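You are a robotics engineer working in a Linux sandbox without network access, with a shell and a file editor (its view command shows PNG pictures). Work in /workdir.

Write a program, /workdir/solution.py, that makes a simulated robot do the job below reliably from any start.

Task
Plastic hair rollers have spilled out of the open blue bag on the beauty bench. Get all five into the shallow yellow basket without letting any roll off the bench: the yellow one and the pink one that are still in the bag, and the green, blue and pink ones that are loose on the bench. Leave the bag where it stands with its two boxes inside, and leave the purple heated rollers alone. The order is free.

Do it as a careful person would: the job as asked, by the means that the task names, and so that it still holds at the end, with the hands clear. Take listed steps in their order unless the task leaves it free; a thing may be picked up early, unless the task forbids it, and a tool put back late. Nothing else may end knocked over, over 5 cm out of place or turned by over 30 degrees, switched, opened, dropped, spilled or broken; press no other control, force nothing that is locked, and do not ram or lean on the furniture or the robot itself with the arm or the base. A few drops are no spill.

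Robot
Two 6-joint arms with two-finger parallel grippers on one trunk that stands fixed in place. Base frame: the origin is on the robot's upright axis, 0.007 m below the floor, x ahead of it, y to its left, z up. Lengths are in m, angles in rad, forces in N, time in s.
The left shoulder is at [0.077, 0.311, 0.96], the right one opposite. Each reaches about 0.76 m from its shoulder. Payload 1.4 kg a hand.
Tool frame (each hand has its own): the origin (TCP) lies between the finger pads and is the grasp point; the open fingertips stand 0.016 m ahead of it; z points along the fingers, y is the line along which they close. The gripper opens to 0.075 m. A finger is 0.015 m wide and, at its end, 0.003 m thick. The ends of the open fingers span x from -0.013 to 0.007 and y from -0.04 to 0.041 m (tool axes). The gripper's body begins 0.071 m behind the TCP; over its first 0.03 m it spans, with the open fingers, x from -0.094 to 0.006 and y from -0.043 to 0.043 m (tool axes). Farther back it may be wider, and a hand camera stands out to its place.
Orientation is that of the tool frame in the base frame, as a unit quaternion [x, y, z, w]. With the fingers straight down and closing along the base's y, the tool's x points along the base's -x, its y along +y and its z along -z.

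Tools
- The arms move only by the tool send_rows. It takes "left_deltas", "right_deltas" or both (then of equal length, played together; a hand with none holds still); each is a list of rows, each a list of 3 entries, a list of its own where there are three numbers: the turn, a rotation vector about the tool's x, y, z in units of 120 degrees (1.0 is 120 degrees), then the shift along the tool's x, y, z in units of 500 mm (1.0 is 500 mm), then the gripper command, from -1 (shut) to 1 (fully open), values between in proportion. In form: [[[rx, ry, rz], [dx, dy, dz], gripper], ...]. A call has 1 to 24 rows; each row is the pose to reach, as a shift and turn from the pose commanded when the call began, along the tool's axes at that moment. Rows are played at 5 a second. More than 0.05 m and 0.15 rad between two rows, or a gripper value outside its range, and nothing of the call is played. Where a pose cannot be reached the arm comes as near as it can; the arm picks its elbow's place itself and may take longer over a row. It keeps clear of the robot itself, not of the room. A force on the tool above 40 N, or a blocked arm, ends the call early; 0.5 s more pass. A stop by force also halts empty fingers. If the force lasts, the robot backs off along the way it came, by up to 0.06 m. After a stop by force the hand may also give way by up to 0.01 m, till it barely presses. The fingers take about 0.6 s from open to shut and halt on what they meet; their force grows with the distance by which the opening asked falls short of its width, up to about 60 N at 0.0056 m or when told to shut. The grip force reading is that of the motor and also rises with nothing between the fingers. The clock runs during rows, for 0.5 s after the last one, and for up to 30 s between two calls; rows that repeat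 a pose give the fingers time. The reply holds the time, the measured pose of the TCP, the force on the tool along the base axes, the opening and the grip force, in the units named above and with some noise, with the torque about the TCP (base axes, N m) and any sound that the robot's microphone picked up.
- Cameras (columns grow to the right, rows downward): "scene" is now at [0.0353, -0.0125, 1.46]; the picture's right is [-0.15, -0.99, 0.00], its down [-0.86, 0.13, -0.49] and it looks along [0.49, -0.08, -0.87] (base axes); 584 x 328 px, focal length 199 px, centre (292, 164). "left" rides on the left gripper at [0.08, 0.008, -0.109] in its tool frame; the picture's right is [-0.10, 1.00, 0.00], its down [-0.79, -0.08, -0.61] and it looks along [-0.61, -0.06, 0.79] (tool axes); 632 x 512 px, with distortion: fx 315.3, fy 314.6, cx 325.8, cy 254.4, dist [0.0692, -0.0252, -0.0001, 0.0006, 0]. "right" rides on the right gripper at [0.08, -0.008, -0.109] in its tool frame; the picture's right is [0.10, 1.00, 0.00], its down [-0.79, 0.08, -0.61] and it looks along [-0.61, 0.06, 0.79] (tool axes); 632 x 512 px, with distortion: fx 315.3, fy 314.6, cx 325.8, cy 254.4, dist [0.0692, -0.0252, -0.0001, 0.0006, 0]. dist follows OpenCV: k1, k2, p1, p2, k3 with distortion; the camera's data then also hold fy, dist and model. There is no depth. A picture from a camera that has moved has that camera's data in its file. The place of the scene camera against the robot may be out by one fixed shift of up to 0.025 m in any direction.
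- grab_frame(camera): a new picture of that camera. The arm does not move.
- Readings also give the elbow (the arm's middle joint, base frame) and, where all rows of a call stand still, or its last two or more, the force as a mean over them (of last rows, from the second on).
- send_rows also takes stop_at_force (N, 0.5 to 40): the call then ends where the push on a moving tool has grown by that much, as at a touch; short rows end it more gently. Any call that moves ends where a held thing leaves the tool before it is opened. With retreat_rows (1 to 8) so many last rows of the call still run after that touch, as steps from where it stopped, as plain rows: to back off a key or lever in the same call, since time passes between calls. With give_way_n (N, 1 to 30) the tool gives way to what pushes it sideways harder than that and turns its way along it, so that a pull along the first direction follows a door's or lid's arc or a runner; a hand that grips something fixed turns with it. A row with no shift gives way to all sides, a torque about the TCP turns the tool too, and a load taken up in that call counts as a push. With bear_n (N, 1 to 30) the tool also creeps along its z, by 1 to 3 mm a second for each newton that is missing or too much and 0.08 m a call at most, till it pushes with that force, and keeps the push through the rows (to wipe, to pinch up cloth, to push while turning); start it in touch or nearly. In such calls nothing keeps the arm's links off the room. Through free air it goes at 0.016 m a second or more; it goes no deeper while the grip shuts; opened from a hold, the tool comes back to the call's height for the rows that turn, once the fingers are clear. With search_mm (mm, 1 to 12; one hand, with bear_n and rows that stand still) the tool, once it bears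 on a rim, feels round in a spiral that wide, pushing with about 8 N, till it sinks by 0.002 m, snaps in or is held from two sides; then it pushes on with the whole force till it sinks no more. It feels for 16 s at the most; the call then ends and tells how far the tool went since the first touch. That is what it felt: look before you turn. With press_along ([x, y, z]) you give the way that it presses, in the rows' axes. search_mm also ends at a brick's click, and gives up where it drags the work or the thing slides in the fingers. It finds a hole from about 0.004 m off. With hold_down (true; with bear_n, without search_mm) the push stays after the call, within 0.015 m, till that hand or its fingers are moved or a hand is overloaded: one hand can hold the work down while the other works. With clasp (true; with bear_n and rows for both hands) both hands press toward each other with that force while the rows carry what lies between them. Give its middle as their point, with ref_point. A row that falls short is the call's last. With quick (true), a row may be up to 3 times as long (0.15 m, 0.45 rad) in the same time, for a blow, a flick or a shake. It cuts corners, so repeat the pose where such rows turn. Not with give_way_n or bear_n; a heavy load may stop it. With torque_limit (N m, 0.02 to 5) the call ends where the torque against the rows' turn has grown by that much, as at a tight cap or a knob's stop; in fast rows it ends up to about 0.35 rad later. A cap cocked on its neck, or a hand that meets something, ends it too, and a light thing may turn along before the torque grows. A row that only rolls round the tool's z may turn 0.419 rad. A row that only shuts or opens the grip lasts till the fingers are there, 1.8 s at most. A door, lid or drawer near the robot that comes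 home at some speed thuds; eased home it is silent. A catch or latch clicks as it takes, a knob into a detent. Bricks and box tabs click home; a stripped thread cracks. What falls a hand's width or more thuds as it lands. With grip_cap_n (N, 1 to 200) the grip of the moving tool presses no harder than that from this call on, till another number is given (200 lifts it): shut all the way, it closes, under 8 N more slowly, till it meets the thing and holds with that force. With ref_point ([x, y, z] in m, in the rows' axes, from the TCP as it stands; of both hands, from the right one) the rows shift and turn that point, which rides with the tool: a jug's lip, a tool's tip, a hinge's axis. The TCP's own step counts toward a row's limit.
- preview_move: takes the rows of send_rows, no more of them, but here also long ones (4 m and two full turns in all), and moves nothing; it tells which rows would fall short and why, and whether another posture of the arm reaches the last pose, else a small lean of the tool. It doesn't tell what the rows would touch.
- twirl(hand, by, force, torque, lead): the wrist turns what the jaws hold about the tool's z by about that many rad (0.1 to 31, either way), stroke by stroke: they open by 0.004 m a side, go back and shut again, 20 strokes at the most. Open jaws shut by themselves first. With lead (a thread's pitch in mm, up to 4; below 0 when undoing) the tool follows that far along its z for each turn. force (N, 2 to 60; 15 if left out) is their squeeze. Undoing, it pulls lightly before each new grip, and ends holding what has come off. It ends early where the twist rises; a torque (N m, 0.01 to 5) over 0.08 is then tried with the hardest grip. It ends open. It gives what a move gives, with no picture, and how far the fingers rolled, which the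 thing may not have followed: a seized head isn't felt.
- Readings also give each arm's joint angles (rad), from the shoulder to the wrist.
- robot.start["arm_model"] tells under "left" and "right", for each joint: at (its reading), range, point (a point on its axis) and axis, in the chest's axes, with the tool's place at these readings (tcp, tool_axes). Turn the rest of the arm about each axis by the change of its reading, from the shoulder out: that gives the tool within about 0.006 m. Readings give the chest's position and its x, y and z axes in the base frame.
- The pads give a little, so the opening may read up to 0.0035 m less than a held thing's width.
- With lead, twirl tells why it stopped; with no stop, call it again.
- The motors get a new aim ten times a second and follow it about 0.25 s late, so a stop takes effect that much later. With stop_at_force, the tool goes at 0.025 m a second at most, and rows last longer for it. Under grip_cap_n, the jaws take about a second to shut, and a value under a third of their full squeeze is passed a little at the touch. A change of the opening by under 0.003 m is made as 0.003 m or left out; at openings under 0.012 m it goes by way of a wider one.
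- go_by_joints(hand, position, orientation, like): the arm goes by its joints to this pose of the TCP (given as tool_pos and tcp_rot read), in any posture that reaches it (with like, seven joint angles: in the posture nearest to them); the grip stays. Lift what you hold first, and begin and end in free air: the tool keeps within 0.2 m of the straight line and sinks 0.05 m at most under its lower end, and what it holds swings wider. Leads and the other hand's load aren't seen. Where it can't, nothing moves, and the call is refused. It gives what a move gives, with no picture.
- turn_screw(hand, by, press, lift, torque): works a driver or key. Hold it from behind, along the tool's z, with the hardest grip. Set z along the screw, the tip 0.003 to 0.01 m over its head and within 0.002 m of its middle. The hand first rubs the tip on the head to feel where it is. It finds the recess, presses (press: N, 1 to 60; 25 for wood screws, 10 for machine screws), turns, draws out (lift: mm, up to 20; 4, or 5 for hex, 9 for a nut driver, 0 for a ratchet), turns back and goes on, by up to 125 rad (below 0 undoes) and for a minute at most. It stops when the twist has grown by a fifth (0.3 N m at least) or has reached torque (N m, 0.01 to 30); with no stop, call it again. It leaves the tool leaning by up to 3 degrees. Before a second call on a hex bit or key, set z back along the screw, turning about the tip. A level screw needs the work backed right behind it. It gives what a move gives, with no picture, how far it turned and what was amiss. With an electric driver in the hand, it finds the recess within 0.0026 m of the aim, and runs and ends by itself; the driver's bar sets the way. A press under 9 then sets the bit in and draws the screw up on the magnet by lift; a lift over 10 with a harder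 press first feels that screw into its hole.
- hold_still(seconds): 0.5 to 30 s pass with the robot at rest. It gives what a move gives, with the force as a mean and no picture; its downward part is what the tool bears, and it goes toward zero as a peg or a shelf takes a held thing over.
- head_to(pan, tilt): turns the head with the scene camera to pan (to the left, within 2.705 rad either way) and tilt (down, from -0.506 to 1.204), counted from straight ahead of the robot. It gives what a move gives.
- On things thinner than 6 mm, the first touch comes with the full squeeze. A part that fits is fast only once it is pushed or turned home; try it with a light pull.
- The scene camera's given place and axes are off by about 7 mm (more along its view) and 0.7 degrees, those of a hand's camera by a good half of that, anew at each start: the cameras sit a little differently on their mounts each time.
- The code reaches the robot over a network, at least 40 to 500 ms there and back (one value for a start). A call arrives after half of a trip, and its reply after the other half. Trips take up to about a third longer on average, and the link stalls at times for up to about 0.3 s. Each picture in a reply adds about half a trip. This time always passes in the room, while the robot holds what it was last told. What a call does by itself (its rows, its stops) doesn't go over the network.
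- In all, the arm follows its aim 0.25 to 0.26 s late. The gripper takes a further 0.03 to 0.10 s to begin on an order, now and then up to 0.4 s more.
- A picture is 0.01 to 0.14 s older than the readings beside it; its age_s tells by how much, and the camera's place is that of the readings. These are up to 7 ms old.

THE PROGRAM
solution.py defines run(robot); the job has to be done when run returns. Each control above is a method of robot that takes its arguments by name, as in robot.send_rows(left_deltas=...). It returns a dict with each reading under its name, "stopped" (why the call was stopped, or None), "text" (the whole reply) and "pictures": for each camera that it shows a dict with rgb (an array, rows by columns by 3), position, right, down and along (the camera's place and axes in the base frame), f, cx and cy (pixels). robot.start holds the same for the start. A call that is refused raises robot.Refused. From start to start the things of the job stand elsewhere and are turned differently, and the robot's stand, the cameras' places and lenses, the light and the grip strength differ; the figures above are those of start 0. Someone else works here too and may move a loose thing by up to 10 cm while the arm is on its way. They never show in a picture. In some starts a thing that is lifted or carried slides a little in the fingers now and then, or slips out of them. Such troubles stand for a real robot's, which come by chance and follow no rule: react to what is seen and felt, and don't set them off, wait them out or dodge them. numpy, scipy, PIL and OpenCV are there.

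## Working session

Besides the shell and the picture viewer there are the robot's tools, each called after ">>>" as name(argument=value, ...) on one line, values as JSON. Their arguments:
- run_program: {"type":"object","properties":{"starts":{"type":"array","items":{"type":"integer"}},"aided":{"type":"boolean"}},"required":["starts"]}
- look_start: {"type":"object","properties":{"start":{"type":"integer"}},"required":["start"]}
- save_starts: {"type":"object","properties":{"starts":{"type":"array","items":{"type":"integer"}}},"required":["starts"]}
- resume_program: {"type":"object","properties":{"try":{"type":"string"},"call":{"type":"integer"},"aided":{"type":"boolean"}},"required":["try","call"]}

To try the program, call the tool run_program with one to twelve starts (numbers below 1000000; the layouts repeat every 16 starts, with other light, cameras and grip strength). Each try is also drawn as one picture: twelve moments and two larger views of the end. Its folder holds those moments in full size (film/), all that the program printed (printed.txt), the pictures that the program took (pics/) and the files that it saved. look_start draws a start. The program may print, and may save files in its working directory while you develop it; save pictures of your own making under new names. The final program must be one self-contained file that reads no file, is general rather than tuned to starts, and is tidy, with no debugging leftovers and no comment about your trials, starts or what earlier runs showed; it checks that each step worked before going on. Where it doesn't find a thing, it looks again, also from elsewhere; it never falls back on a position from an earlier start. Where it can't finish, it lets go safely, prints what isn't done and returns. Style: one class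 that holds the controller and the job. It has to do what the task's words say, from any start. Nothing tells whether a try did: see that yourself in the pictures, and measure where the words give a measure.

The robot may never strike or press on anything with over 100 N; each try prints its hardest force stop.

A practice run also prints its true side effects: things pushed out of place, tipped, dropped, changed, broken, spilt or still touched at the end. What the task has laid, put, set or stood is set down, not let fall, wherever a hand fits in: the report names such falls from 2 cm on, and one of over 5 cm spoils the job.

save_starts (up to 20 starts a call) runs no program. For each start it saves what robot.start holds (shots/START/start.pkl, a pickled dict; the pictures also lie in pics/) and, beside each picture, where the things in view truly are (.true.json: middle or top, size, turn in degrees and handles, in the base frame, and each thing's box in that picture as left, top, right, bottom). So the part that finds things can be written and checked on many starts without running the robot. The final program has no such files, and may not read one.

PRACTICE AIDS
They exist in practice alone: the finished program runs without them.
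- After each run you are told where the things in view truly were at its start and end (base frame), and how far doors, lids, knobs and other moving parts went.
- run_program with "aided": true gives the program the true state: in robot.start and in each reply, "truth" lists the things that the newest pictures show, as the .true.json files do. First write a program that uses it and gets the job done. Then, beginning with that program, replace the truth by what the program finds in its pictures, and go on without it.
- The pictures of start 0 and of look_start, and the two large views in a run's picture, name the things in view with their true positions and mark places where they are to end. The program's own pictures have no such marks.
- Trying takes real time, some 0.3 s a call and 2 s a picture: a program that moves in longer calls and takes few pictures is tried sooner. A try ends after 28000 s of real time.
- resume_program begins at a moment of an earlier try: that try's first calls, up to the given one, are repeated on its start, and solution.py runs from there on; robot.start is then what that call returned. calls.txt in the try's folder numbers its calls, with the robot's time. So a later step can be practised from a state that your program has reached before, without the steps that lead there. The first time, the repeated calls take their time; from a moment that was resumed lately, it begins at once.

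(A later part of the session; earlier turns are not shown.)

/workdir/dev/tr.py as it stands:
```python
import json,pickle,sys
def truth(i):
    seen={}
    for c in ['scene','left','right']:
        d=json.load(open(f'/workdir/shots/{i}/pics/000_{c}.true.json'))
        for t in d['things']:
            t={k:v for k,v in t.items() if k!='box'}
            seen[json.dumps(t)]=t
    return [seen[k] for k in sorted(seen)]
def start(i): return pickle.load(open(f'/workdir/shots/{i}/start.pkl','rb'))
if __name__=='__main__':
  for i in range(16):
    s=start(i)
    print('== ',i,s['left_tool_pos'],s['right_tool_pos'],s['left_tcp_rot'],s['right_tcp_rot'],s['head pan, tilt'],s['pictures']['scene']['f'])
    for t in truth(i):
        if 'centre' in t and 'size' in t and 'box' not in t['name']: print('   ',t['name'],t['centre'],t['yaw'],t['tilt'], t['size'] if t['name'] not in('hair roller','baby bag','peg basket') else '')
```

View /workdir/dev/sc0.png

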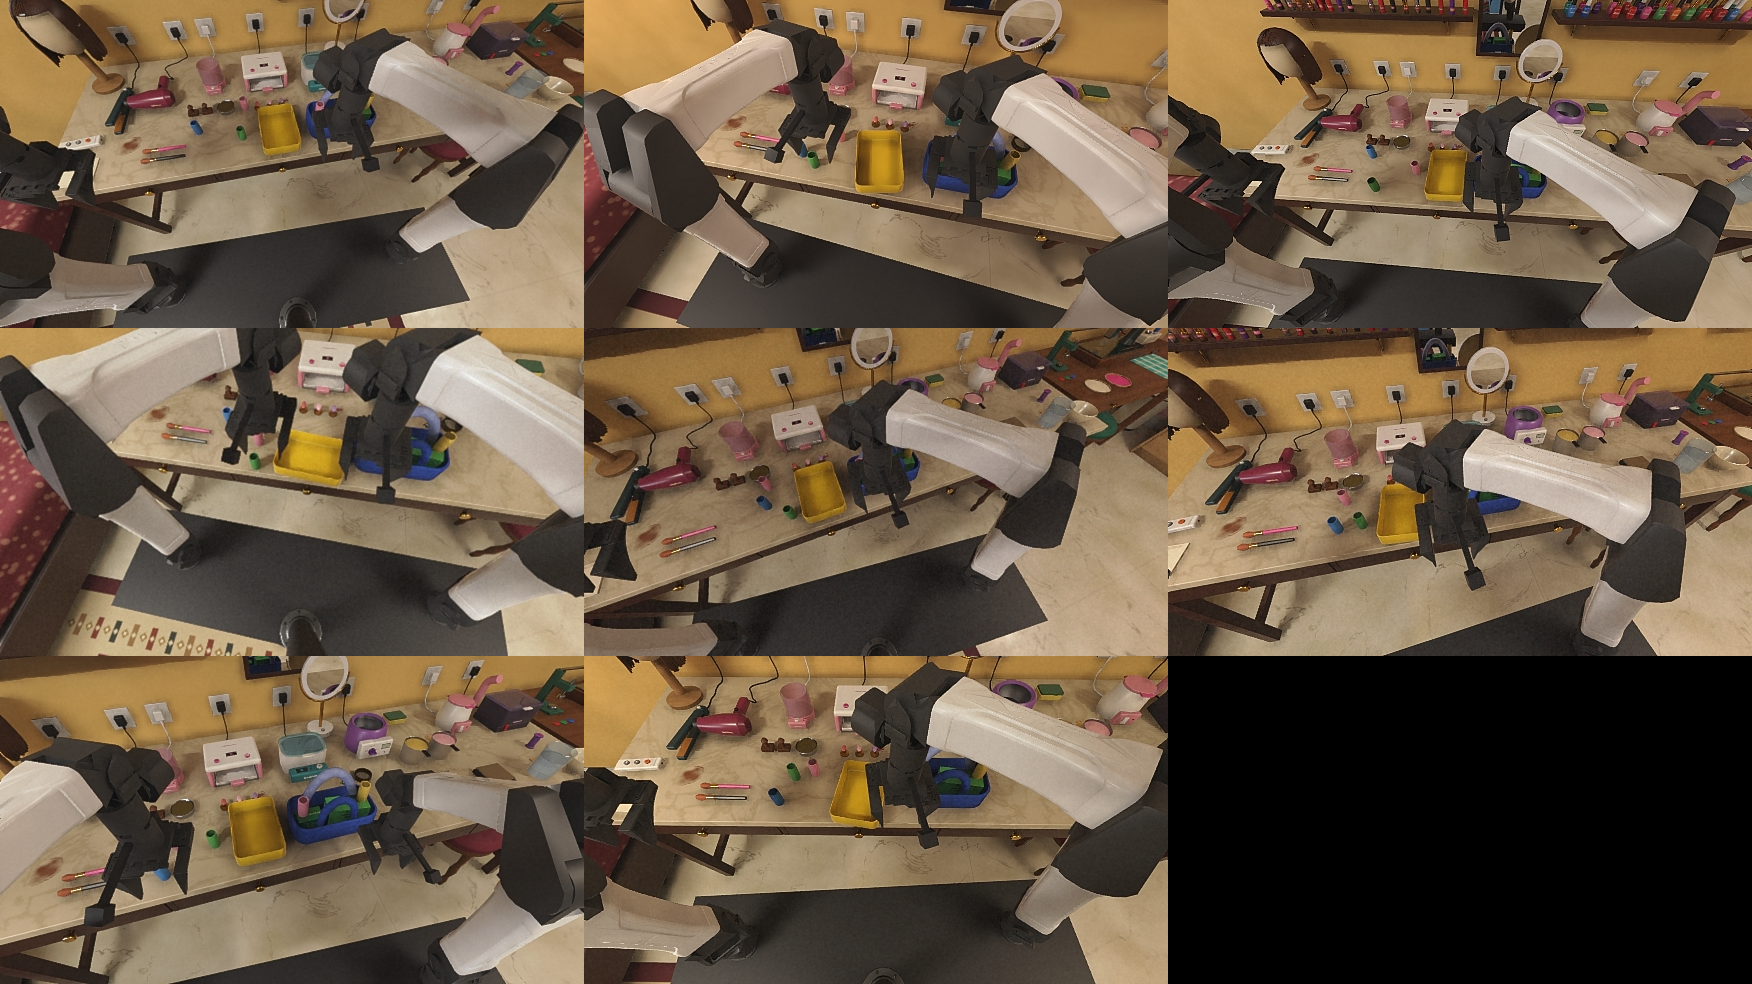

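View /workdir/dev/sc1.png

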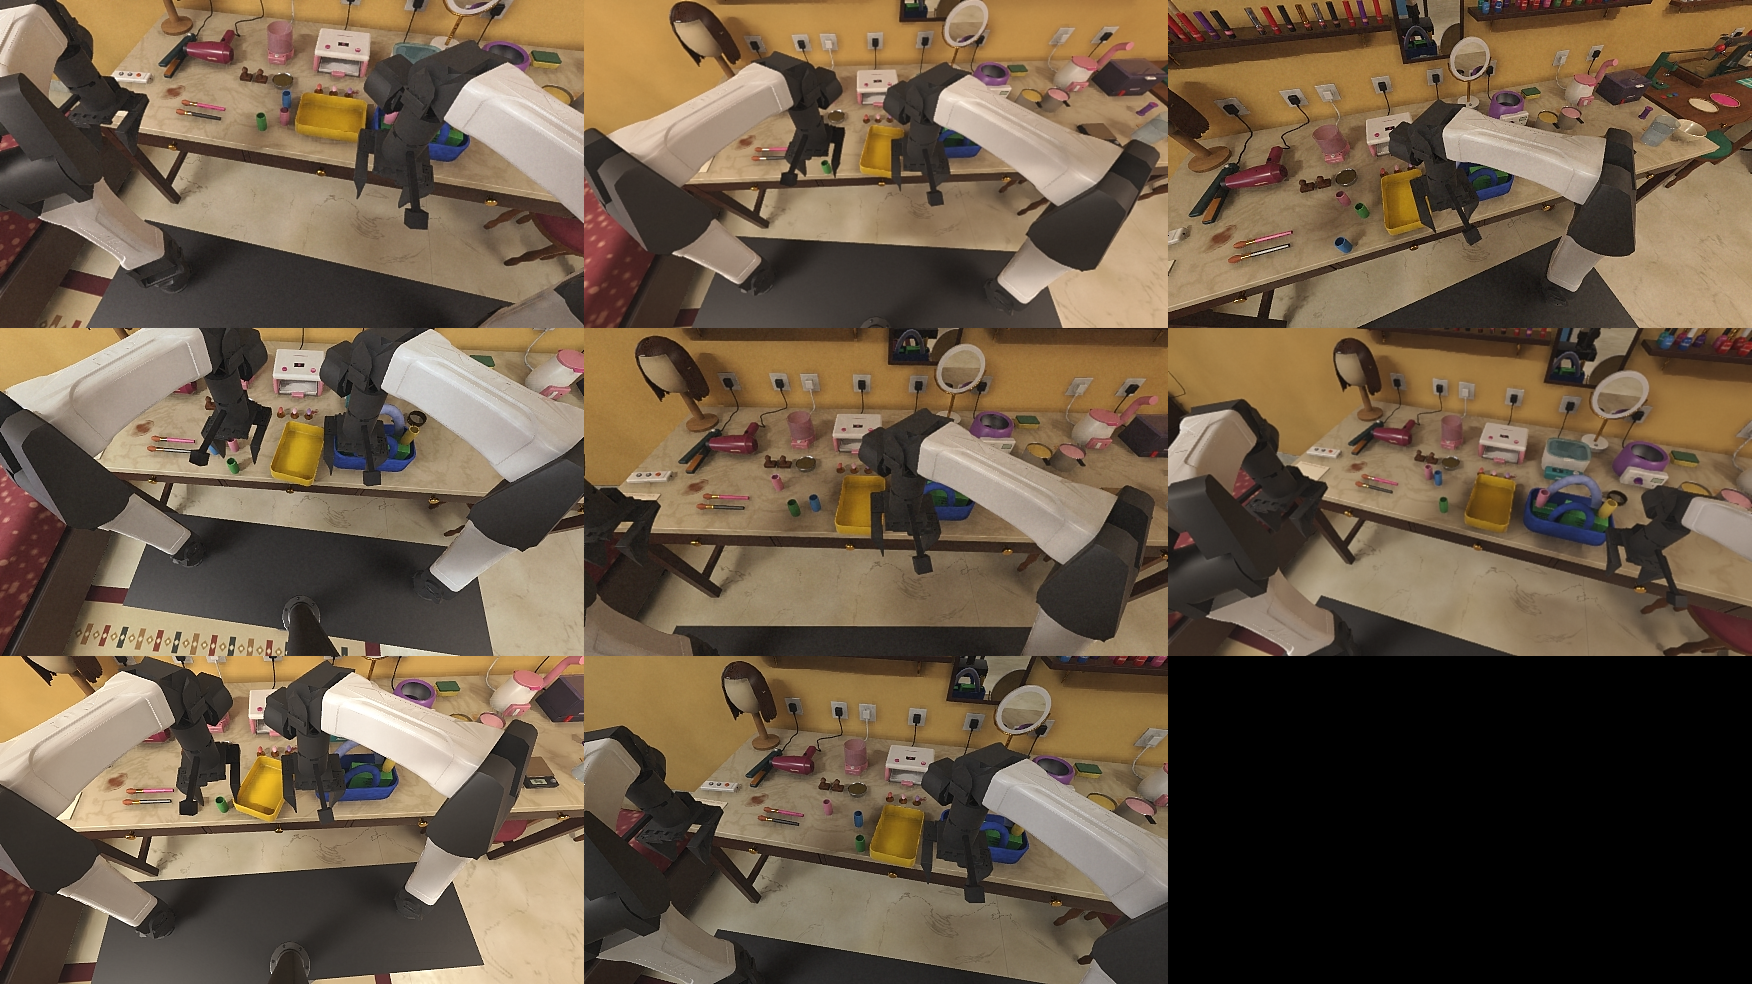

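```bash
cd /workdir && python3 -c "
from PIL import Image
W=Image.new('RGB',(632*3,512*2))
for k,(i,c) in enumerate([(0,'right'),(6,'right'),(13,'right'),(3,'left'),(11,'left'),(14,'right')]):
    W.paste(Image.open(f'shots/{i}/pics/000_{c}.png'),((k%3)*632,(k//3)*512))
W.save('dev/a.png')
Image.open('shots/6/pics/000_scene.png').crop((180,80,420,230)).resize((1440,900),Image.LANCZOS).save('dev/b.png')
"
```

```text
(no output)
```

View /workdir/dev/a.png

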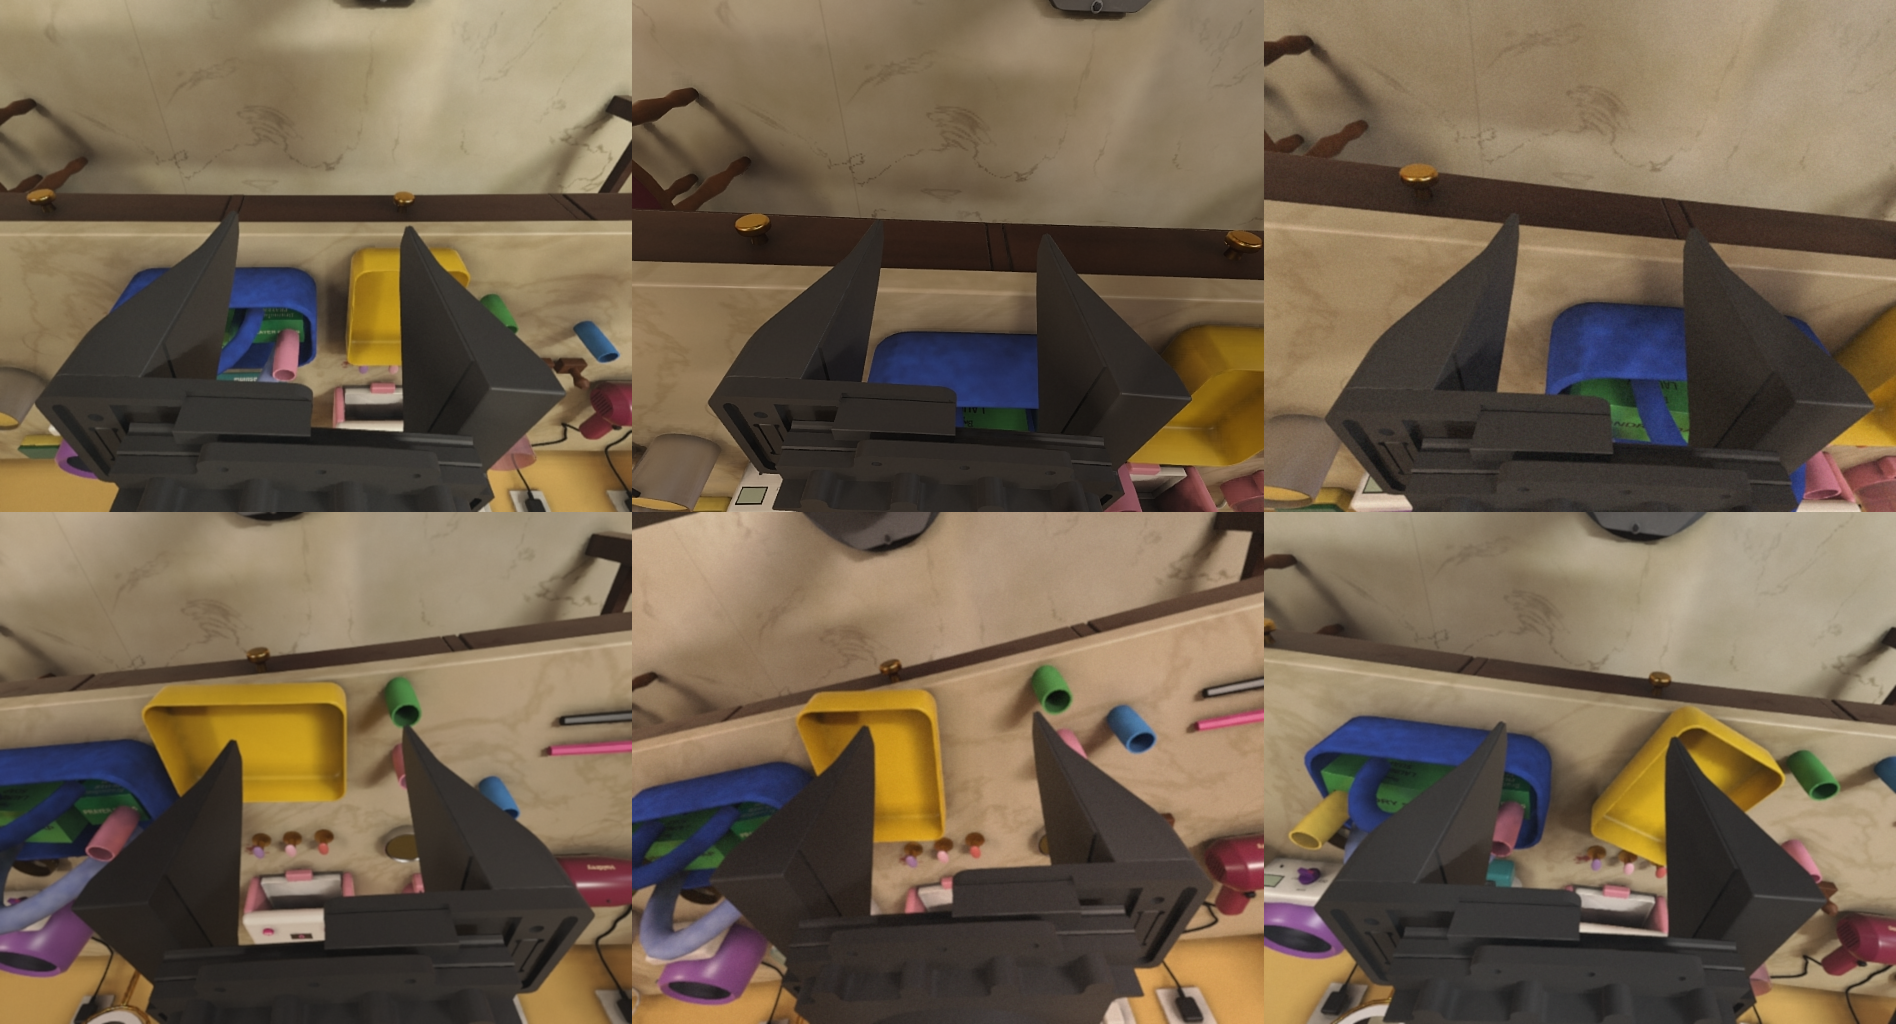

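View /workdir/dev/b.png

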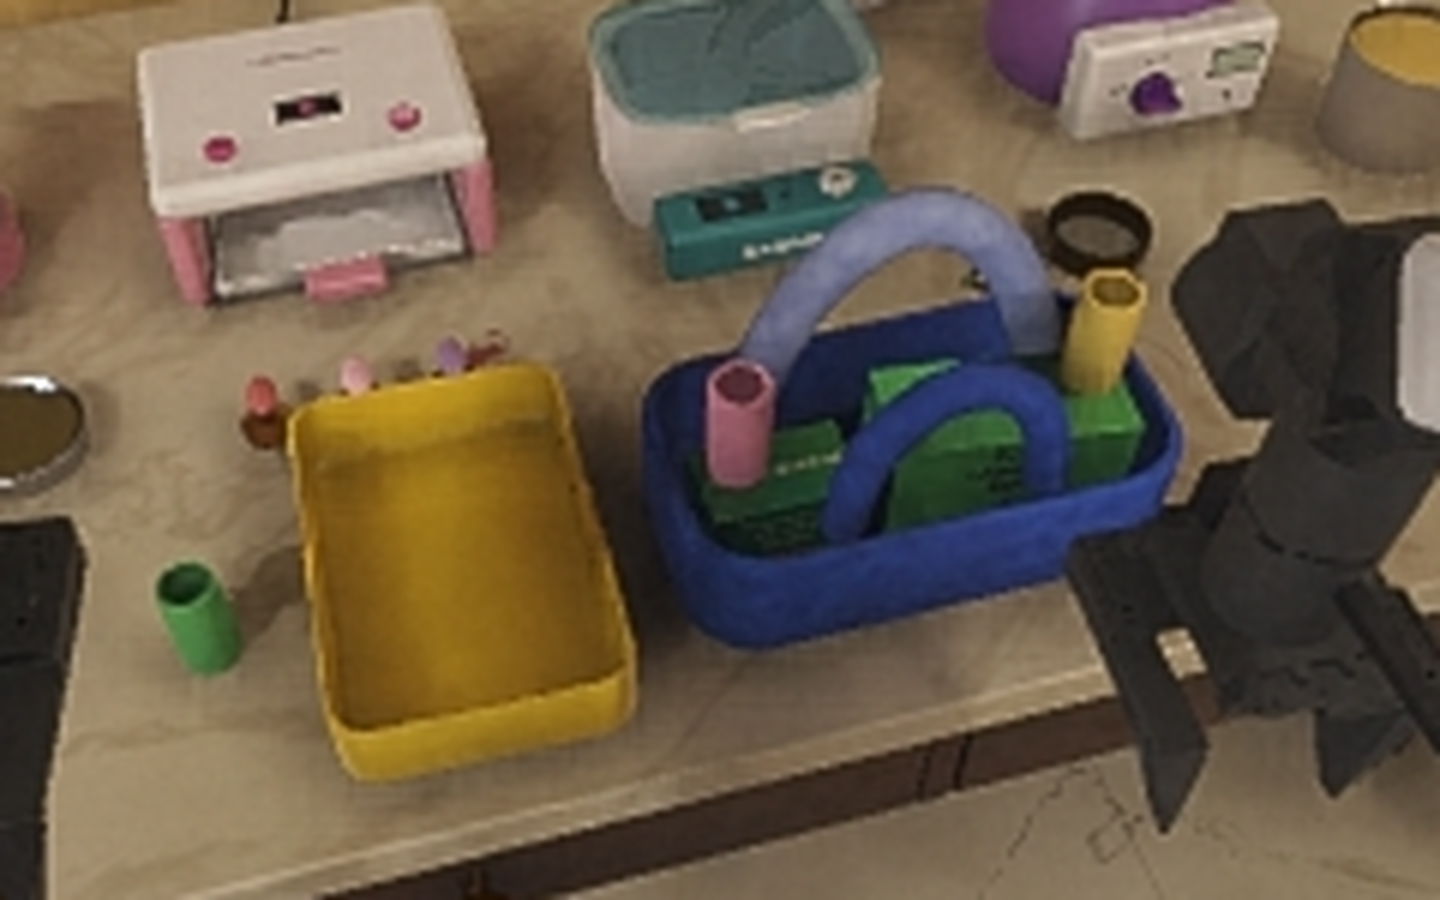

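```bash
cd /workdir && cat > dev/kin.py <<'E'
import numpy as np, sys
sys.path.insert(0,'/workdir/dev')
from tr import *
from scipy.spatial.transform import Rotation as Rot
def rod(a,t):
    K=np.array([[0,-a[2],a[1]],[a[2],0,-a[0]],[-a[1],a[0],0]])
    return np.eye(3)+np.sin(t)*K+(1-np.cos(t))*K@K
class Arm:
    def __init__(s,st,side):
        m=st['arm_model'][side]; u=[0,1,3,4,5,6]
        c=np.array(st['chest position'])
        s.q0=np.array(m['at'])[u]; s.rng=np.array(m['range'])[u]
        s.pt=np.array(m['point'])[u]+c; s.ax=np.array(m['axis'])[u]; s.ax/=np.linalg.norm(s.ax,axis=1)[:,None]
        s.tcp=np.array(m['tcp'])+c; s.R=np.array(m['tool_axes']).T
    def fk(s,q):
        R=np.eye(3);t=np.zeros(3);P=[];A=[]
        for i in range(6):
            P.append(R@s.pt[i]+t);A.append(R@s.ax[i])
            r=rod(s.ax[i],q[i]-s.q0[i]); t=t+R@(s.pt[i]-r@s.pt[i]); R=R@r
        return R@s.tcp+t,R@s.R,np.array(P),np.array(A)
    def ik(s,p,R,q=None):
        q=s.q0.copy() if q is None else q.copy()
        for it in range(80):
            t,r,P,A=s.fk(q)
            e=np.r_[p-t,0.2*Rot.from_matrix(R@r.T).as_rotvec()]
            if np.linalg.norm(e)<2e-4: return q,0
            J=np.r_[np.cross(A,t-P).T,0.2*A.T]
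            d=J.T@np.linalg.solve(J@J.T+1e-4*np.eye(6),e)
            q=np.clip(q+d*min(1,0.4/np.abs(d).max()),s.rng[:,0],s.rng[:,1])
        return q,np.linalg.norm(e)
def ori(psi,th,roll=0):
    return rod([0,0,1],psi)@rod([0,1,0],-th)@np.diag([-1.,1,-1])@rod([0,0,1],roll)
if __name__=='__main__':
    np.set_printoptions(precision=4,suppress=True)
    for i in (0,15):
      st=start(i)
      for side in('left','right'):
        a=Arm(st,side)
        print(Rot.from_quat(st[side+'_tcp_rot']).as_matrix()-a.R)
        print(side,*a.fk(np.array([0,0,0,0,np.pi/2,0])),sep='\n')
E
python3 dev/kin.py
```

```text
[[ 0.      0.0004  0.0012]
 [ 0.0004 -0.     -0.0018]
 [-0.0011 -0.0017  0.    ]]
left
[0.0638 0.2999 1.7093]
[[ 1.      0.0001 -0.    ]
 [-0.0001  1.      0.0001]
 [ 0.0001 -0.      1.    ]]
[[ 0.0599  0.2999  0.9192]
 [ 0.0799  0.2999  0.9601]
 [ 0.0799  0.2999  1.2241]
 [ 0.0199  0.2999  1.4691]
 [-0.0197  0.2999  1.543 ]
 [ 0.0198  0.2999  1.5784]]
[[ 0.      0.     -1.    ]
 [ 0.      1.      0.    ]
 [ 0.      1.      0.    ]
 [ 0.      1.     -0.    ]
 [-1.      0.     -0.    ]
 [ 0.     -0.0001 -1.    ]]
[[-0.0001  0.      0.0004]
 [ 0.     -0.     -0.    ]
 [-0.0004 -0.0001  0.    ]]
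right
[ 0.064  -0.3001  1.7093]
[[ 1.      0.0001  0.    ]
 [-0.0001  1.     -0.0001]
 [-0.      0.0001  1.    ]]
[[ 0.0599 -0.3001  0.9192]
 [ 0.0799 -0.3001  0.9601]
 [ 0.0799 -0.3001  1.2241]
 [ 0.02   -0.3001  1.469 ]
 [-0.0196 -0.3002  1.5429]
 [ 0.0199 -0.3001  1.5782]]
[[ 0.      0.      1.    ]
 [-0.      1.      0.    ]
 [-0.      1.     -0.    ]
 [-0.      1.     -0.    ]
 [ 1.     -0.     -0.    ]
 [ 0.     -0.0001  1.    ]]
[[ 0.     -0.0013 -0.0002]
 [-0.0013 -0.      0.0015]
 [ 0.0002  0.0015  0.    ]]
left
[0.0641 0.3001 1.7093]
[[ 1.      0.     -0.    ]
 [-0.0001  1.     -0.    ]
 [ 0.      0.      1.    ]]
[[ 0.0601  0.3001  0.9191]
 [ 0.0801  0.3001  0.96  ]
 [ 0.0801  0.3001  1.224 ]
 [ 0.0201  0.3     1.469 ]
 [-0.0194  0.3001  1.5431]
 [ 0.0201  0.3001  1.5783]]
[[ 0.  0. -1.]
 [ 0.  1.  0.]
 [ 0.  1.  0.]
 [ 0.  1. -0.]
 [-1. -0. -0.]
 [ 0.  0. -1.]]
[[-0.     -0.0002  0.0002]
 [-0.0002 -0.0001  0.0012]
 [-0.0002  0.0012  0.0001]]
right
[ 0.0642 -0.2999  1.7093]
[[ 1.      0.0001  0.0001]
 [-0.0001  1.0001 -0.0001]
 [-0.0001  0.0001  1.    ]]
[[ 0.0601 -0.2999  0.9191]
 [ 0.0801 -0.2999  0.96  ]
 [ 0.0801 -0.2998  1.224 ]
 [ 0.0201 -0.2999  1.469 ]
 [-0.0193 -0.2999  1.543 ]
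 [ 0.0202 -0.2999  1.5783]]
[[ 0.      0.      1.    ]
 [ 0.      1.      0.    ]
 [ 0.      1.      0.    ]
 [ 0.      1.     -0.    ]
 [ 1.      0.     -0.0001]
 [ 0.0001 -0.0001  1.    ]]
```

```bash
cd /workdir && cat > dev/akin.py <<'E'
import numpy as np
def rod(a,t):
    K=np.array([[0,-a[2],a[1]],[a[2],0,-a[0]],[-a[1],a[0],0]])
    return np.eye(3)+np.sin(t)*K+(1-np.cos(t))*K@K
def ori(psi,th,roll=0):
    return rod([0,0,1],psi)@rod([0,1,0],-th)@np.diag([-1.,1,-1])@rod([0,0,1],roll)
RNG=np.array([[-2.58309, 3.01942], [-1.53589, 2.05949], [0.03491, 3.05433], [-1.53589, 1.53589], [0.03491, 3.10669], [-2.05949, 2.05949]])
def ik(side,p,R):
    sg=1 if side=='left' else -1
    w=p-R@[0.044,0,0.1663]-[0.06,0.3*sg,0.96]
    yaw=np.arctan2(w[1],w[0]); r=rod([0,0,1],-yaw)@R
    z=r[:,2]; b=-np.arcsin(z[1]); pit=np.arctan2(z[0],z[2])%(2*np.pi)
    rr=rod([1,0,0],-b)@rod([0,1,0],-pit)@r; c=np.arctan2(rr[1,0],rr[0,0])
    u=np.hypot(w[0],w[1])-0.02-0.074*np.sin(pit); v=w[2]-0.074*np.cos(pit)
    l1,l2=0.264,np.hypot(0.06,0.245); off=np.arctan2(0.06,0.245)
    k=(u*u+v*v-l1*l1-l2*l2)/(2*l1*l2)
    if abs(k)>1: return None
    e=np.arccos(k); s=np.arctan2(u,v)-np.arctan2(l2*np.sin(e),l1+l2*np.cos(e))
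    return np.array([-sg*yaw,s,e+off,pit-s-e-off,np.pi/2-sg*b,-sg*c])
def ok(side,p,R,m=0.03):
    q=ik(side,np.array(p,float),R)
    return q is not None and (q>RNG[:,0]+m).all() and (q<RNG[:,1]-m).all() and q[2]>0.24+0.25
if __name__=='__main__':
    import sys; sys.path.insert(0,'dev')
    from kin import Arm,start
    st=start(0)
    for side in('left','right'):
        a=Arm(st,side)
        q=np.array([.3,.5,1.2,.7,1.9,.8]); p,R,_,_=a.fk(q); print(ik(side,p,R))
    for z in (0.83,0.90,0.96,1.02,1.08,1.15):
        print('z',z)
        for psi in (0,45,90,115):
            out=[]
            for th in (-45,-30,-15,0,15,30,45,60,75):
                rs=[r for r in np.arange(0.1,0.8,0.005) if ok('left',[0.06+r,0.3,z],ori(np.radians(psi),np.radians(th)))]
                out.append(f'{th}:{min(rs):.2f}-{max(rs):.3f}' if rs else f'{th}:---')
            print('  ',psi,*out)
E
python3 dev/akin.py
```

```text
[0.30026425 0.49966514 1.19976303 0.700601   1.90025364 0.80025164]
[0.29996797 0.49934333 1.20065252 0.70000595 1.90002517 0.79985485]
z 0.83
   0 -45:0.10-0.240 -30:0.10-0.320 -15:0.10-0.405 0:0.10-0.475 15:0.10-0.535 30:0.10-0.600 45:0.22-0.665 60:0.30-0.715 75:0.39-0.750
   45 -45:0.10-0.290 -30:0.10-0.365 -15:0.10-0.435 0:0.10-0.485 15:0.10-0.530 30:0.10-0.575 45:0.10-0.620 60:0.14-0.660 75:0.19-0.695
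   90 -45:0.10-0.485 -30:0.10-0.500 -15:0.10-0.510 0:0.10-0.515 15:0.10-0.515 30:0.11-0.510 45:0.25-0.500 60:--- 75:---
   115 -45:0.10-0.590 -30:0.10-0.575 -15:0.10-0.555 0:0.10-0.535 15:0.10-0.505 30:--- 45:--- 60:--- 75:---
z 0.9
   0 -45:0.10-0.165 -30:0.10-0.255 -15:0.10-0.355 0:0.10-0.450 15:0.10-0.515 30:0.10-0.585 45:0.12-0.650 60:0.19-0.705 75:0.33-0.750
   45 -45:0.10-0.215 -30:0.10-0.310 -15:0.10-0.390 0:0.10-0.460 15:0.10-0.510 30:0.10-0.555 45:0.10-0.605 60:0.14-0.650 75:0.19-0.690
   90 -45:0.10-0.455 -30:0.10-0.475 -15:0.10-0.485 0:0.10-0.490 15:0.10-0.490 30:0.11-0.480 45:0.25-0.455 60:--- 75:---
   115 -45:0.10-0.580 -30:0.10-0.560 -15:0.10-0.540 0:0.10-0.510 15:0.10-0.465 30:--- 45:--- 60:--- 75:---
z 0.96
   0 -45:--- -30:--- -15:0.10-0.270 0:0.10-0.400 15:0.10-0.490 30:0.10-0.555 45:0.10-0.625 60:0.16-0.690 75:0.22-0.740
   45 -45:--- -30:--- -15:0.10-0.315 0:0.10-0.410 15:0.10-0.480 30:0.10-0.530 45:0.12-0.580 60:0.15-0.630 75:0.19-0.680
   90 -45:0.12-0.390 -30:0.10-0.425 -15:0.10-0.435 0:0.10-0.440 15:0.10-0.435 30:0.14-0.420 45:0.25-0.365 60:--- 75:---
   115 -45:0.11-0.560 -30:0.11-0.540 -15:0.10-0.505 0:0.11-0.460 15:0.14-0.390 30:--- 45:--- 60:--- 75:---
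z 1.02
   0 -45:--- -30:--- -15:--- 0:0.17-0.285 15:0.10-0.440 30:0.10-0.520 45:0.10-0.595 60:0.13-0.665 75:0.19-0.725
   45 -45:--- -30:--- -15:--- 0:0.18-0.295 15:0.12-0.420 30:0.12-0.495 45:0.15-0.550 60:0.17-0.605 75:0.20-0.660
   90 -45:--- -30:--- -15:0.23-0.315 0:0.21-0.325 15:0.24-0.295 30:--- 45:--- 60:--- 75:---
   115 -45:0.20-0.535 -30:0.19-0.495 -15:0.19-0.435 0:0.22-0.345 15:--- 30:--- 45:--- 60:--- 75:---
z 1.08
   0 -45:--- -30:--- -15:--- 0:--- 15:0.21-0.325 30:0.11-0.475 45:0.10-0.555 60:0.13-0.635 75:0.15-0.700
   45 -45:--- -30:--- -15:--- 0:--- 15:--- 30:0.19-0.425 45:0.18-0.505 60:0.20-0.570 75:0.22-0.635
   90 -45:--- -30:--- -15:--- 0:--- 15:--- 30:--- 45:--- 60:--- 75:---
   115 -45:0.29-0.475 -30:--- -15:--- 0:--- 15:--- 30:--- 45:--- 60:--- 75:---
z 1.15
   0 -45:--- -30:--- -15:--- 0:--- 15:--- 30:0.24-0.350 45:0.12-0.485 60:0.13-0.580 75:0.15-0.655
   45 -45:--- -30:--- -15:--- 0:--- 15:--- 30:--- 45:0.27-0.410 60:0.23-0.505 75:0.23-0.585
   90 -45:--- -30:--- -15:--- 0:--- 15:--- 30:--- 45:--- 60:--- 75:---
   115 -45:--- -30:--- -15:--- 0:--- 15:--- 30:--- 45:--- 60:--- 75:---
```

```bash
cd /workdir && cat > solution.py <<'E'
import numpy as np, pickle
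from scipy.spatial.transform import Rotation as Rot
def rod(a,t): return Rot.from_rotvec(np.array(a,float)*t).as_matrix()
def ori(psi,th,roll=0):
    psi,th,roll=np.radians([psi,th,roll])
    return rod([0,0,1],psi)@rod([0,1,0],-th)@np.diag([-1.,1,-1])@rod([0,0,1],roll)
def run(robot):
    log=[]
    cmd={s:(np.array(robot.start[s+'_tool_pos']),Rot.from_quat(robot.start[s+'_tcp_rot']).as_matrix()) for s in('left','right')}
    def mv(s,p,R,g=1,tag=''):
        p=np.array(p,float);p0,R0=cmd[s]
        d=R0.T@(p-p0); r=Rot.from_matrix(R0.T@R).as_rotvec()
        n=int(max(1,np.ceil(np.linalg.norm(d)/0.035),np.ceil(np.linalg.norm(r)/0.13)))
        rows=[[(r*k/n/np.radians(120)).tolist(),(d*k/n/0.5).tolist(),g] for k in list(range(1,n+1))+[n]]
        o=robot.send_rows(**{s+'_deltas':rows}); cmd[s]=(p,R)
        print(tag,s,'t',o['time_s'],'err',np.round(np.array(o[s+'_tool_pos'])-p,4),np.round(np.degrees((Rot.from_quat(o[s+'_tcp_rot'])*Rot.from_matrix(R).inv()).as_rotvec()),2),o['stopped'],list(o['pictures']),o[s+'_contact_force'])
        return o
    def snap(tag,*cams):
        for c in cams:
            o=robot.grab_frame(camera=c); log.append((tag,c,o))
        return o
    print(robot.start.keys())
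    o=mv('left',[0.17,0.52,1.02],ori(50,5)); print(o['text'],o.keys())
    mv('right',[0.17,-0.52,1.02],ori(-50,5))
    o=robot.head_to(pan=0.0,tilt=0.92); print(o['text'],list(o['pictures']))
    o=snap('park','scene'); print(o['text'],o.keys())
    o=robot.preview_move(left_deltas=[[[0,0,0],[-1,0,0],1]]); print(o)
    o=robot.preview_move(left_deltas=[[[0,0,0],[-0.02,0,0],1]]); print(o)
    mv('right',[0.22,-0.16,1.02],ori(60,40))
    mv('right',[0.2,-0.09,1.0],ori(90,80))
    for psi in (-90,0,-45,-135,-160):
        R=ori(psi,0); mv('left',np.array([0.22,0.13,0.95])+R@[0.044,0,0],R); snap(f'grip{psi}','right','scene')
    R=ori(-90,0); mv('left',np.array([0.22,0.13,0.95])+R@[0.044,0,0],R,-1); o=snap('shut','right','left')
    o=mv('left',np.array([0.22,0.13,0.95])+R@[0.044,0,0],R,0); print(o['text']); snap('half','right','left')
    mv('right',[0.25,-0.2,1.05],ori(30,40))
    for p,R in (([0.45,-0.2,1.05],ori(0,40)),([0.55,-0.29,1.06],ori(0,40)),([0.5,-0.15,1.04],ori(-30,35)),([0.48,-0.45,1.04],ori(30,40))):
        mv('right',p,R); snap('bag','right','scene')
    mv('right',[0.25,-0.3,1.05],ori(0,30))
    mv('left',[0.35,0.1,1.0],ori(-45,40)); snap('l1','left')
    mv('left',[0.5,0.0,0.97],ori(-80,55)); snap('l2','left','scene')
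    mv('left',[0.5,0.25,0.97],ori(-10,35)); snap('l3','left')
    mv('left',[0.58,0.3,0.90],ori(0,35)); snap('l4','left','scene')
    pickle.dump(log,open('log.pkl','wb'))
E
```

```text
(no output)
```

>>> run_program(starts=[0], aided=true)

```text
start 0: the program ran to its end; ended at 65 s after 53 calls; force stops 0; side effects: none; picture: runs/002_start0/film.png
truly, at the start (base frame, m): hair roller middle [0.572, 0.121, 0.817], turned 50.0 degrees; peg basket top [0.577, -0.03, 0.79], turned -178.0 degrees; hair roller middle [0.737, 0.103, 0.817], turned 101.0 degrees; hair roller middle [0.63, 0.301, 0.817], turned -119.0 degrees; hair roller middle [0.583, -0.195, 0.885], turned 92.0 degrees; hair roller middle [0.587, -0.388, 0.901], turned 85.0 degrees; used foundation brush middle [0.513, 0.426, 0.799], turned 92.0 degrees; prayer beads box middle [0.575, -0.214, 0.825], turned 93.0 degrees; baby bag middle [0.588, -0.29, 0.888], turned 92.0 degrees; used foundation brush middle [0.558, 0.428, 0.799], turned 92.0 degrees; peg basket middle [0.577, -0.03, 0.812], turned -178.0 degrees; laundry soap box middle [0.581, -0.338, 0.834], turned 85.0 degrees; practice pad middle [0.502, 0.747, 0.79], turned -88.0 degrees
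truly, at the end (base frame, m): hair roller middle [0.572, 0.121, 0.817], turned 50.0 degrees; peg basket top [0.577, -0.03, 0.79], turned -178.0 degrees; hair roller middle [0.737, 0.103, 0.817], turned 101.0 degrees; hair roller middle [0.63, 0.301, 0.817], turned -119.0 degrees; hair roller middle [0.583, -0.195, 0.885], turned 92.0 degrees; hair roller middle [0.587, -0.388, 0.901], turned 85.0 degrees; used foundation brush middle [0.558, 0.428, 0.799], turned 92.0 degrees; used foundation brush middle [0.513, 0.426, 0.799], turned 92.0 degrees; border henna block middle [0.738, 0.331, 0.813], turned 92.0 degrees; paisley henna block middle [0.741, 0.271, 0.813], turned 92.0 degrees; dish of henna paste middle [0.744, 0.187, 0.798], turned 92.0 degrees; brush washer key middle [0.859, 0.241, 0.82], slid to -0.0 (shut 0.0, open 0.003); gel nail on its stand middle [0.73, 0.046, 0.804], turned 92.0 degrees; beauty bench first drawer middle [0.616, 0.528, 0.677], slid to 0.0 (shut 0.0, open 0.311); hair dryer middle [0.867, 0.507, 0.826], turned -88.0 degrees; peg basket middle [0.577, -0.03, 0.812], turned -178.0 degrees
truly, parts that move: ultrasonic cleaner start key slides from 0 (shut) to 3 (open) mm: -0 at the start, -0 to -0 on the way, -0 at the end; ultrasonic cleaner lid turns from 0 (shut) to 105 (open) degrees: -0 at the start, -0 to -0 on the way, -0 at the end; beauty bench second drawer slides from 0 (shut) to 311 (open) mm: 0 at the start, 0 to 0 on the way, 0 at the end; nail lamp 60 second key slides from 0 (shut) to 3 (open) mm: -0 at the start, -0 to -0 on the way, -0 at the end; beauty bench third drawer slides from 0 (shut) to 311 (open) mm: 0 at the start, 0 to 0 on the way, 0 at the end; wax warmer dial turns from 0 (shut) to 160 (open) degrees: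 0 at the start, 0 to 0 on the way, 0 at the end; nail lamp 30 second key slides from 0 (shut) to 3 (open) mm: -0 at the start, -0 to -0 on the way, -0 at the end; nail lamp tray slides from 0 (shut) to 110 (open) mm: 0 at the start, 0 to 0 on the way, 0 at the end
13.8 err [ 0.0014 -0.0002  0.0017] [-0.21 -0.49 -0.3 ] None [] [1.8, 0.5, 1.5]
 left t 18.5 err [-0.0008  0.0035 -0.001 ] [0.41 0.24 0.65] None [] [-0.1, 2.0, -1.1]
 left t 22.5 err [ 0.0027 -0.0016 -0.0003] [-0.11 -0.11 -0.34] None [] [2.2, -2.1, 1.2]
 left t 25.4 err [ 0.0018 -0.0013 -0.0002] [-0.15 -0.06  0.59] None [] [3.3, -1.5, 1.4]
 left t 29.5 err [ 0.0008 -0.0025 -0.0001] [-0.11 -0.04  0.03] None [] [1.1, -2.6, 1.6]
 left t 31.7 err [-0.0003 -0.0008 -0.0012] [ 0.23  0.04 -0.08] None [] [0.0, -2.6, -0.2]
 left t 35.2 err [ 0.0003 -0.0008 -0.0013] [ 0.32  0.16 -0.32] None [] [2.3, -3.3, 0.8]
 left t 37.1 err [ 0.0002 -0.0007 -0.0013] [ 0.32  0.32 -0.32] None [] [-0.7, -1.0, -0.3]
time_s: 37.1
left_tool_pos: [0.2202, 0.1733, 0.9487]
left_tcp_rot: [0.709, 0.705, 0.0, -0.004]
left_contact_force: [-0.7, -1.0, -0.3]
left_mean force: [-0.48, -0.49, -0.73]
left_wrist_torque: [0.0, 0.05, -0.02]
left_width: 0.0378
left_finger_force: 0.0
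left_joint angles: [0.817, -0.131, 0.0, 2.073, 1.208, 1.571, -0.759]
left_elbow: [0.0501, 0.3109, 1.222]
right_tool_pos: [0.2013, -0.0902, 1.0017]
right_tcp_rot: [-0.543, 0.543, 0.449, 0.457]
right_contact_force: [1.3, 0.8, 1.3]
right_mean force: [0.97, 0.41, 1.59]
right_wrist_torque: [-0.04, -0.03, -0.03]
right_width: 0.0749
right_finger_force: 0.0
right_joint angles: [0.368, -0.78, 0.0, 2.752, 0.056, 0.415, -0.429]
right_elbow: [-0.0952, -0.3602, 1.1478]
left joints allow a turn about the tool's z of: [1.222, -3.142]
chest position: [-0.0001, -0.0001, 0.9601]
chest axes: [[1.0, 0.0, 0.0], [0.0, 1.0, 0.0], [0.0, 0.0, 1.0]]
head pan, tilt: [0.0, 0.918]
 right t 40.5 err [ 0.0007 -0.0003 -0.0028] [0.19 0.06 0.3 ] None [] [-0.6, 0.3, -2.9]
 right t 42.6 err [-0.0045  0.0004 -0.0018] [-0.02  0.59  0.72] None [] [-4.0, -0.5, -4.0]
 right t 44.9 err [-0.0011 -0.0008  0.0011] [ 0.01 -0.24 -0.36] None [] [-5.4, 0.1, -4.3]
 right t 47.4 err [-0.0017 -0.0004  0.0018] [0.33 0.14 0.57] None [] [-6.0, -2.7, -3.3]
 right t 50.6 err [-0.0011 -0.0004  0.0003] [-0.23  0.03 -0.6 ] None [] [-4.9, 2.8, -3.0]
 right t 53.7 err [ 0.0032 -0.0002  0.0027] [ 0.32 -0.74  0.56] None [] [0.8, -1.3, 3.4]
 left t 56.2 err [ 0.0003 -0.0009 -0.0001] [ 0.35  0.04 -0.58] None [] [0.6, -0.7, 1.3]
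 left t 58.6 err [-0.0022  0.0007  0.0001] [ 0.24 -0.06  0.38] None [] [-4.0, 1.9, -0.1]
 left t 62.0 err [-0.0013 -0.0021 -0.0063] [ 0.13  0.52 -0.56] None [] [0.3, -1.1, -1.9]
 left t 64.0 err [-0.0049 -0.0018  0.0006] [ 0.21  0.31 -0.66] None [] [-4.9, -0.2, 0.2]
```

```bash
cd /workdir; ls -R runs/002_start0 | head -100; head -c 5000 runs/002_start0/printed.txt
```

```text
runs/002_start0:
calls.txt
film
film.png
log.pkl
pics
printed.txt
solution.py

runs/002_start0/film:
00_0s.png
01_7s.png
02_14s.png
03_23s.png
04_30s.png
05_37s.png
06_43s.png
07_45s.png
08_51s.png
09_59s.png
10_64s.png
11_65s.png

runs/002_start0/pics:
000_left.json
000_left.png
000_right.json
000_right.png
000_scene.json
000_scene.png
005_scene.json
005_scene.png
012_right.json
012_right.png
013_scene.json
013_scene.png
015_right.json
015_right.png
016_scene.json
016_scene.png
018_right.json
018_right.png
019_scene.json
019_scene.png
021_right.json
021_right.png
022_scene.json
022_scene.png
024_right.json
024_right.png
025_scene.json
025_scene.png
027_right.json
027_right.png
028_left.json
028_left.png
030_right.json
030_right.png
032_left.json
032_left.png
036_right.json
036_right.png
037_scene.json
037_scene.png
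039_right.json
039_right.png
040_scene.json
040_scene.png
042_right.json
042_right.png
043_scene.json
043_scene.png
045_right.json
045_right.png
046_scene.json
046_scene.png
050_left.json
050_left.png
052_left.json
052_left.png
053_scene.json
053_scene.png
055_left.json
055_left.png
057_left.json
057_left.png
059_scene.json
059_scene.png
dict_keys(['stopped', 'text', 'time_s', 'left_tool_pos', 'left_tcp_rot', 'left_contact_force', 'left_wrist_torque', 'left_width', 'left_finger_force', 'left_joint angles', 'left_elbow', 'right_tool_pos', 'right_tcp_rot', 'right_contact_force', 'right_wrist_torque', 'right_width', 'right_finger_force', 'right_joint angles', 'right_elbow', 'chest position', 'chest axes', 'head pan, tilt', 'truth', 'pictures', 'arm_model'])
 left t 2.2 err [-0.0006  0.0005 -0.0006] [ 0.    0.46 -0.39] None [] [-0.2, 0.3, -0.9]
time_s: 2.2
left_tool_pos: [0.1694, 0.5205, 1.0194]
left_tcp_rot: [-0.419, 0.907, 0.02, 0.036]
left_contact_force: [-0.2, 0.3, -0.9]
left_wrist_torque: [0.03, 0.09, -0.05]
left_width: 0.0749
left_finger_force: 0.2
left_joint angles: [-1.08, 0.0, 0.0, 1.658, 1.401, 1.559, -0.215]
left_elbow: [0.0689, 0.318, 1.224]
right_tool_pos: [0.2866, -0.1648, 1.0281]
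right_tcp_rot: [-0.003, 1.0, 0.0, -0.008]
right_contact_force: [0.1, 0.2, 0.2]
right_wrist_torque: [0.0, 0.0, -0.01]
right_width: 0.0749
right_finger_force: 0.1
right_joint angles: [0.459, 0.145, 0.0, 1.482, 1.531, 1.564, 0.454]
right_elbow: [0.112, -0.2739, 1.2212]
left joints allow a turn about the tool's z of: [1.92, -2.443]
chest position: [-0.0001, -0.0001, 0.9601]
chest axes: [[1.0, 0.0, 0.0], [0.0, 1.0, 0.0], [0.0, 0.0, 1.0]]
head pan, tilt: [-0.154, 1.058] dict_keys(['stopped', 'text', 'time_s', 'left_tool_pos', 'left_tcp_rot', 'left_contact_force', 'left_wrist_torque', 'left_width', 'left_finger_force', 'left_joint angles', 'left_elbow', 'right_tool_pos', 'right_tcp_rot', 'right_contact_force', 'right_wrist_torque', 'right_width', 'right_finger_force', 'right_joint angles', 'right_elbow', "left joints allow a turn about the tool's z of", 'chest position', 'chest axes', 'head pan, tilt', 'truth', 'pictures'])
 right t 5.4 err [-0.0008  0.0022 -0.0009] [ 0.01  0.44 -0.12] None [] [-0.8, 5.3, -3.8]
time_s: 6.7
left_tool_pos: [0.1694, 0.5206, 1.0194]
left_tcp_rot: [-0.419, 0.907, 0.021, 0.036]
left_contact_force: [1.3, 0.5, -0.2]
left_wrist_torque: [0.0, 0.06, -0.05]
left_width: 0.0749
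left_finger_force: 0.1
left_joint angles: [-1.08, 0.0, 0.0, 1.658, 1.401, 1.559, -0.215]
left_elbow: [0.0689, 0.318, 1.224]
right_tool_pos: [0.1694, -0.5181, 1.0192]
right_tcp_rot: [0.422, 0.906, -0.02, 0.036]
right_contact_force: [-1.4, 3.2, -2.3]
right_wrist_torque: [0.0, 0.04, -0.02]
right_width: 0.0749
right_finger_force: 0.1
right_joint angles: [-1.077, -0.009, 0.0, 1.667, 1.401, 1.559, -0.204]
right_elbow: [0.0682, -0.3159, 1.2238]
chest position: [-0.0001, -0.0001, 0.9601]
chest axes: [[1.0, 0.0, 0.0], [0.0, 1.0, 0.0], [0.0, 0.0, 1.0]]
head pan, tilt: [0.0, 0.918] []
taken dict_keys(['stopped', 'text', 'taken', 'truth', 'pictures'])
{'stopped': None, 'text': 'left hand would fall short: row 1 (row 1: joint 4 at its end (1 is at the shoulder); short by 0.391 m and 0.0 rad; no clear posture reaches the last pose from here)', 'left hand would fall short': 'row 1 (row 1: joint 4 at its end (1 is at the shoulder); short by 0.391 m and 0.0 rad; no clear posture reaches the last pose from here)', 'truth': [{'name': 'hair roller', 'centre': [0.572, 0.121, 0.817], 'size': [0.032, 0.032, 0.06], 'yaw': 50.0, 'tilt': 0, 'foot_top_z': [0.787, 0.847]}, {'name': 'peg basket', 'top': [0.577, -0.03, 0.79], 'size': [0.19, 0.12], 'yaw': -178.0}, {'name': 'hair roller', 'centre': [0.737, 0.103, 0.817], 'size': [0.032, 0.032, 0.06], 'yaw': 101.0, 'tilt': 0, 'foot_top_z': [0.787, 0.847]}, {'name': 'hair roller', 'centre': [0.63, 0.301, 0.817], 'size': [0.032, 0.032, 0.06], 'yaw': -119.0, 'tilt': 0, 'foot_top_z': [0.787, 0.847]}, {'name': 'hair roller', 'centre': [0.583, -0.195, 0.885], 'size': [0.032, 0.032, 0.06], 'yaw': 92.0, 'tilt': 0, 'foot_top_z': [0.855, 0.915]}, {'name': 'hair roller', 'centre': [0.587, -0.388, 0.901], 'size': [0.032, 0.032, 0.06], 'yaw': 85.0, 'tilt': 1, 'foot_top_z':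 [0.871, 0.931]}, {'name': 'used foundation brush', 'centre': [0.513, 0.426, 0.799], 'size': [0.158, 0.024, 0.024], 'yaw': 92.0, 'tilt': 9, 'foot_top_z': [0.785, 0.813]}], 'pictures': {}}
{'stopped': None, 'text': 'every row is in reach', 'every row is in reach': '', 'truth': [{'name': 'hair roller', 'centre': [0.572, 0.121, 0.817], 'size': [0.032, 0.032, 0.06], 'yaw': 50.0, 'tilt': 0, 'foot_top_z': [0.787, 0.847]}, {'name': 'peg basket', 'top': [0.577, -0.03, 0.79], 'size': [0.19, 0.12], 'yaw': -178.0}, {'name': 'hair roller', 'centre': [0.737, 0.103, 0.817], 'size': [0.032, 0.032, 0.06], 'yaw': 101.0, 'tilt': 0, 'foot_top_z': [0.787, 0.847]}, {'name': 'hair roller', 'centre': [0.63, 0.301, 0.817], 'size': [0.032, 0.032, 0.06], 'yaw': -119.0, 'tilt': 0, 'foot_top_z': [0.787, 0.847]}, {'name': 'hair roller', 'centre': [0.583, -0.195, 0.885], 'size': [0.032, 0.032, 0.06], 'yaw': 92.0, 'tilt': 0, 'foot_top_z': [0.855, 0.915]}, {'name': 'hair roller', 'centre': [0.587, -0.388, 0.901], 'size': [0.032, 0.032, 0.06], 'yaw': 85.0, 'tilt': 1, 'foot_top_z': [0.871, 0.931]}, {'name': 'used foundation brus
```

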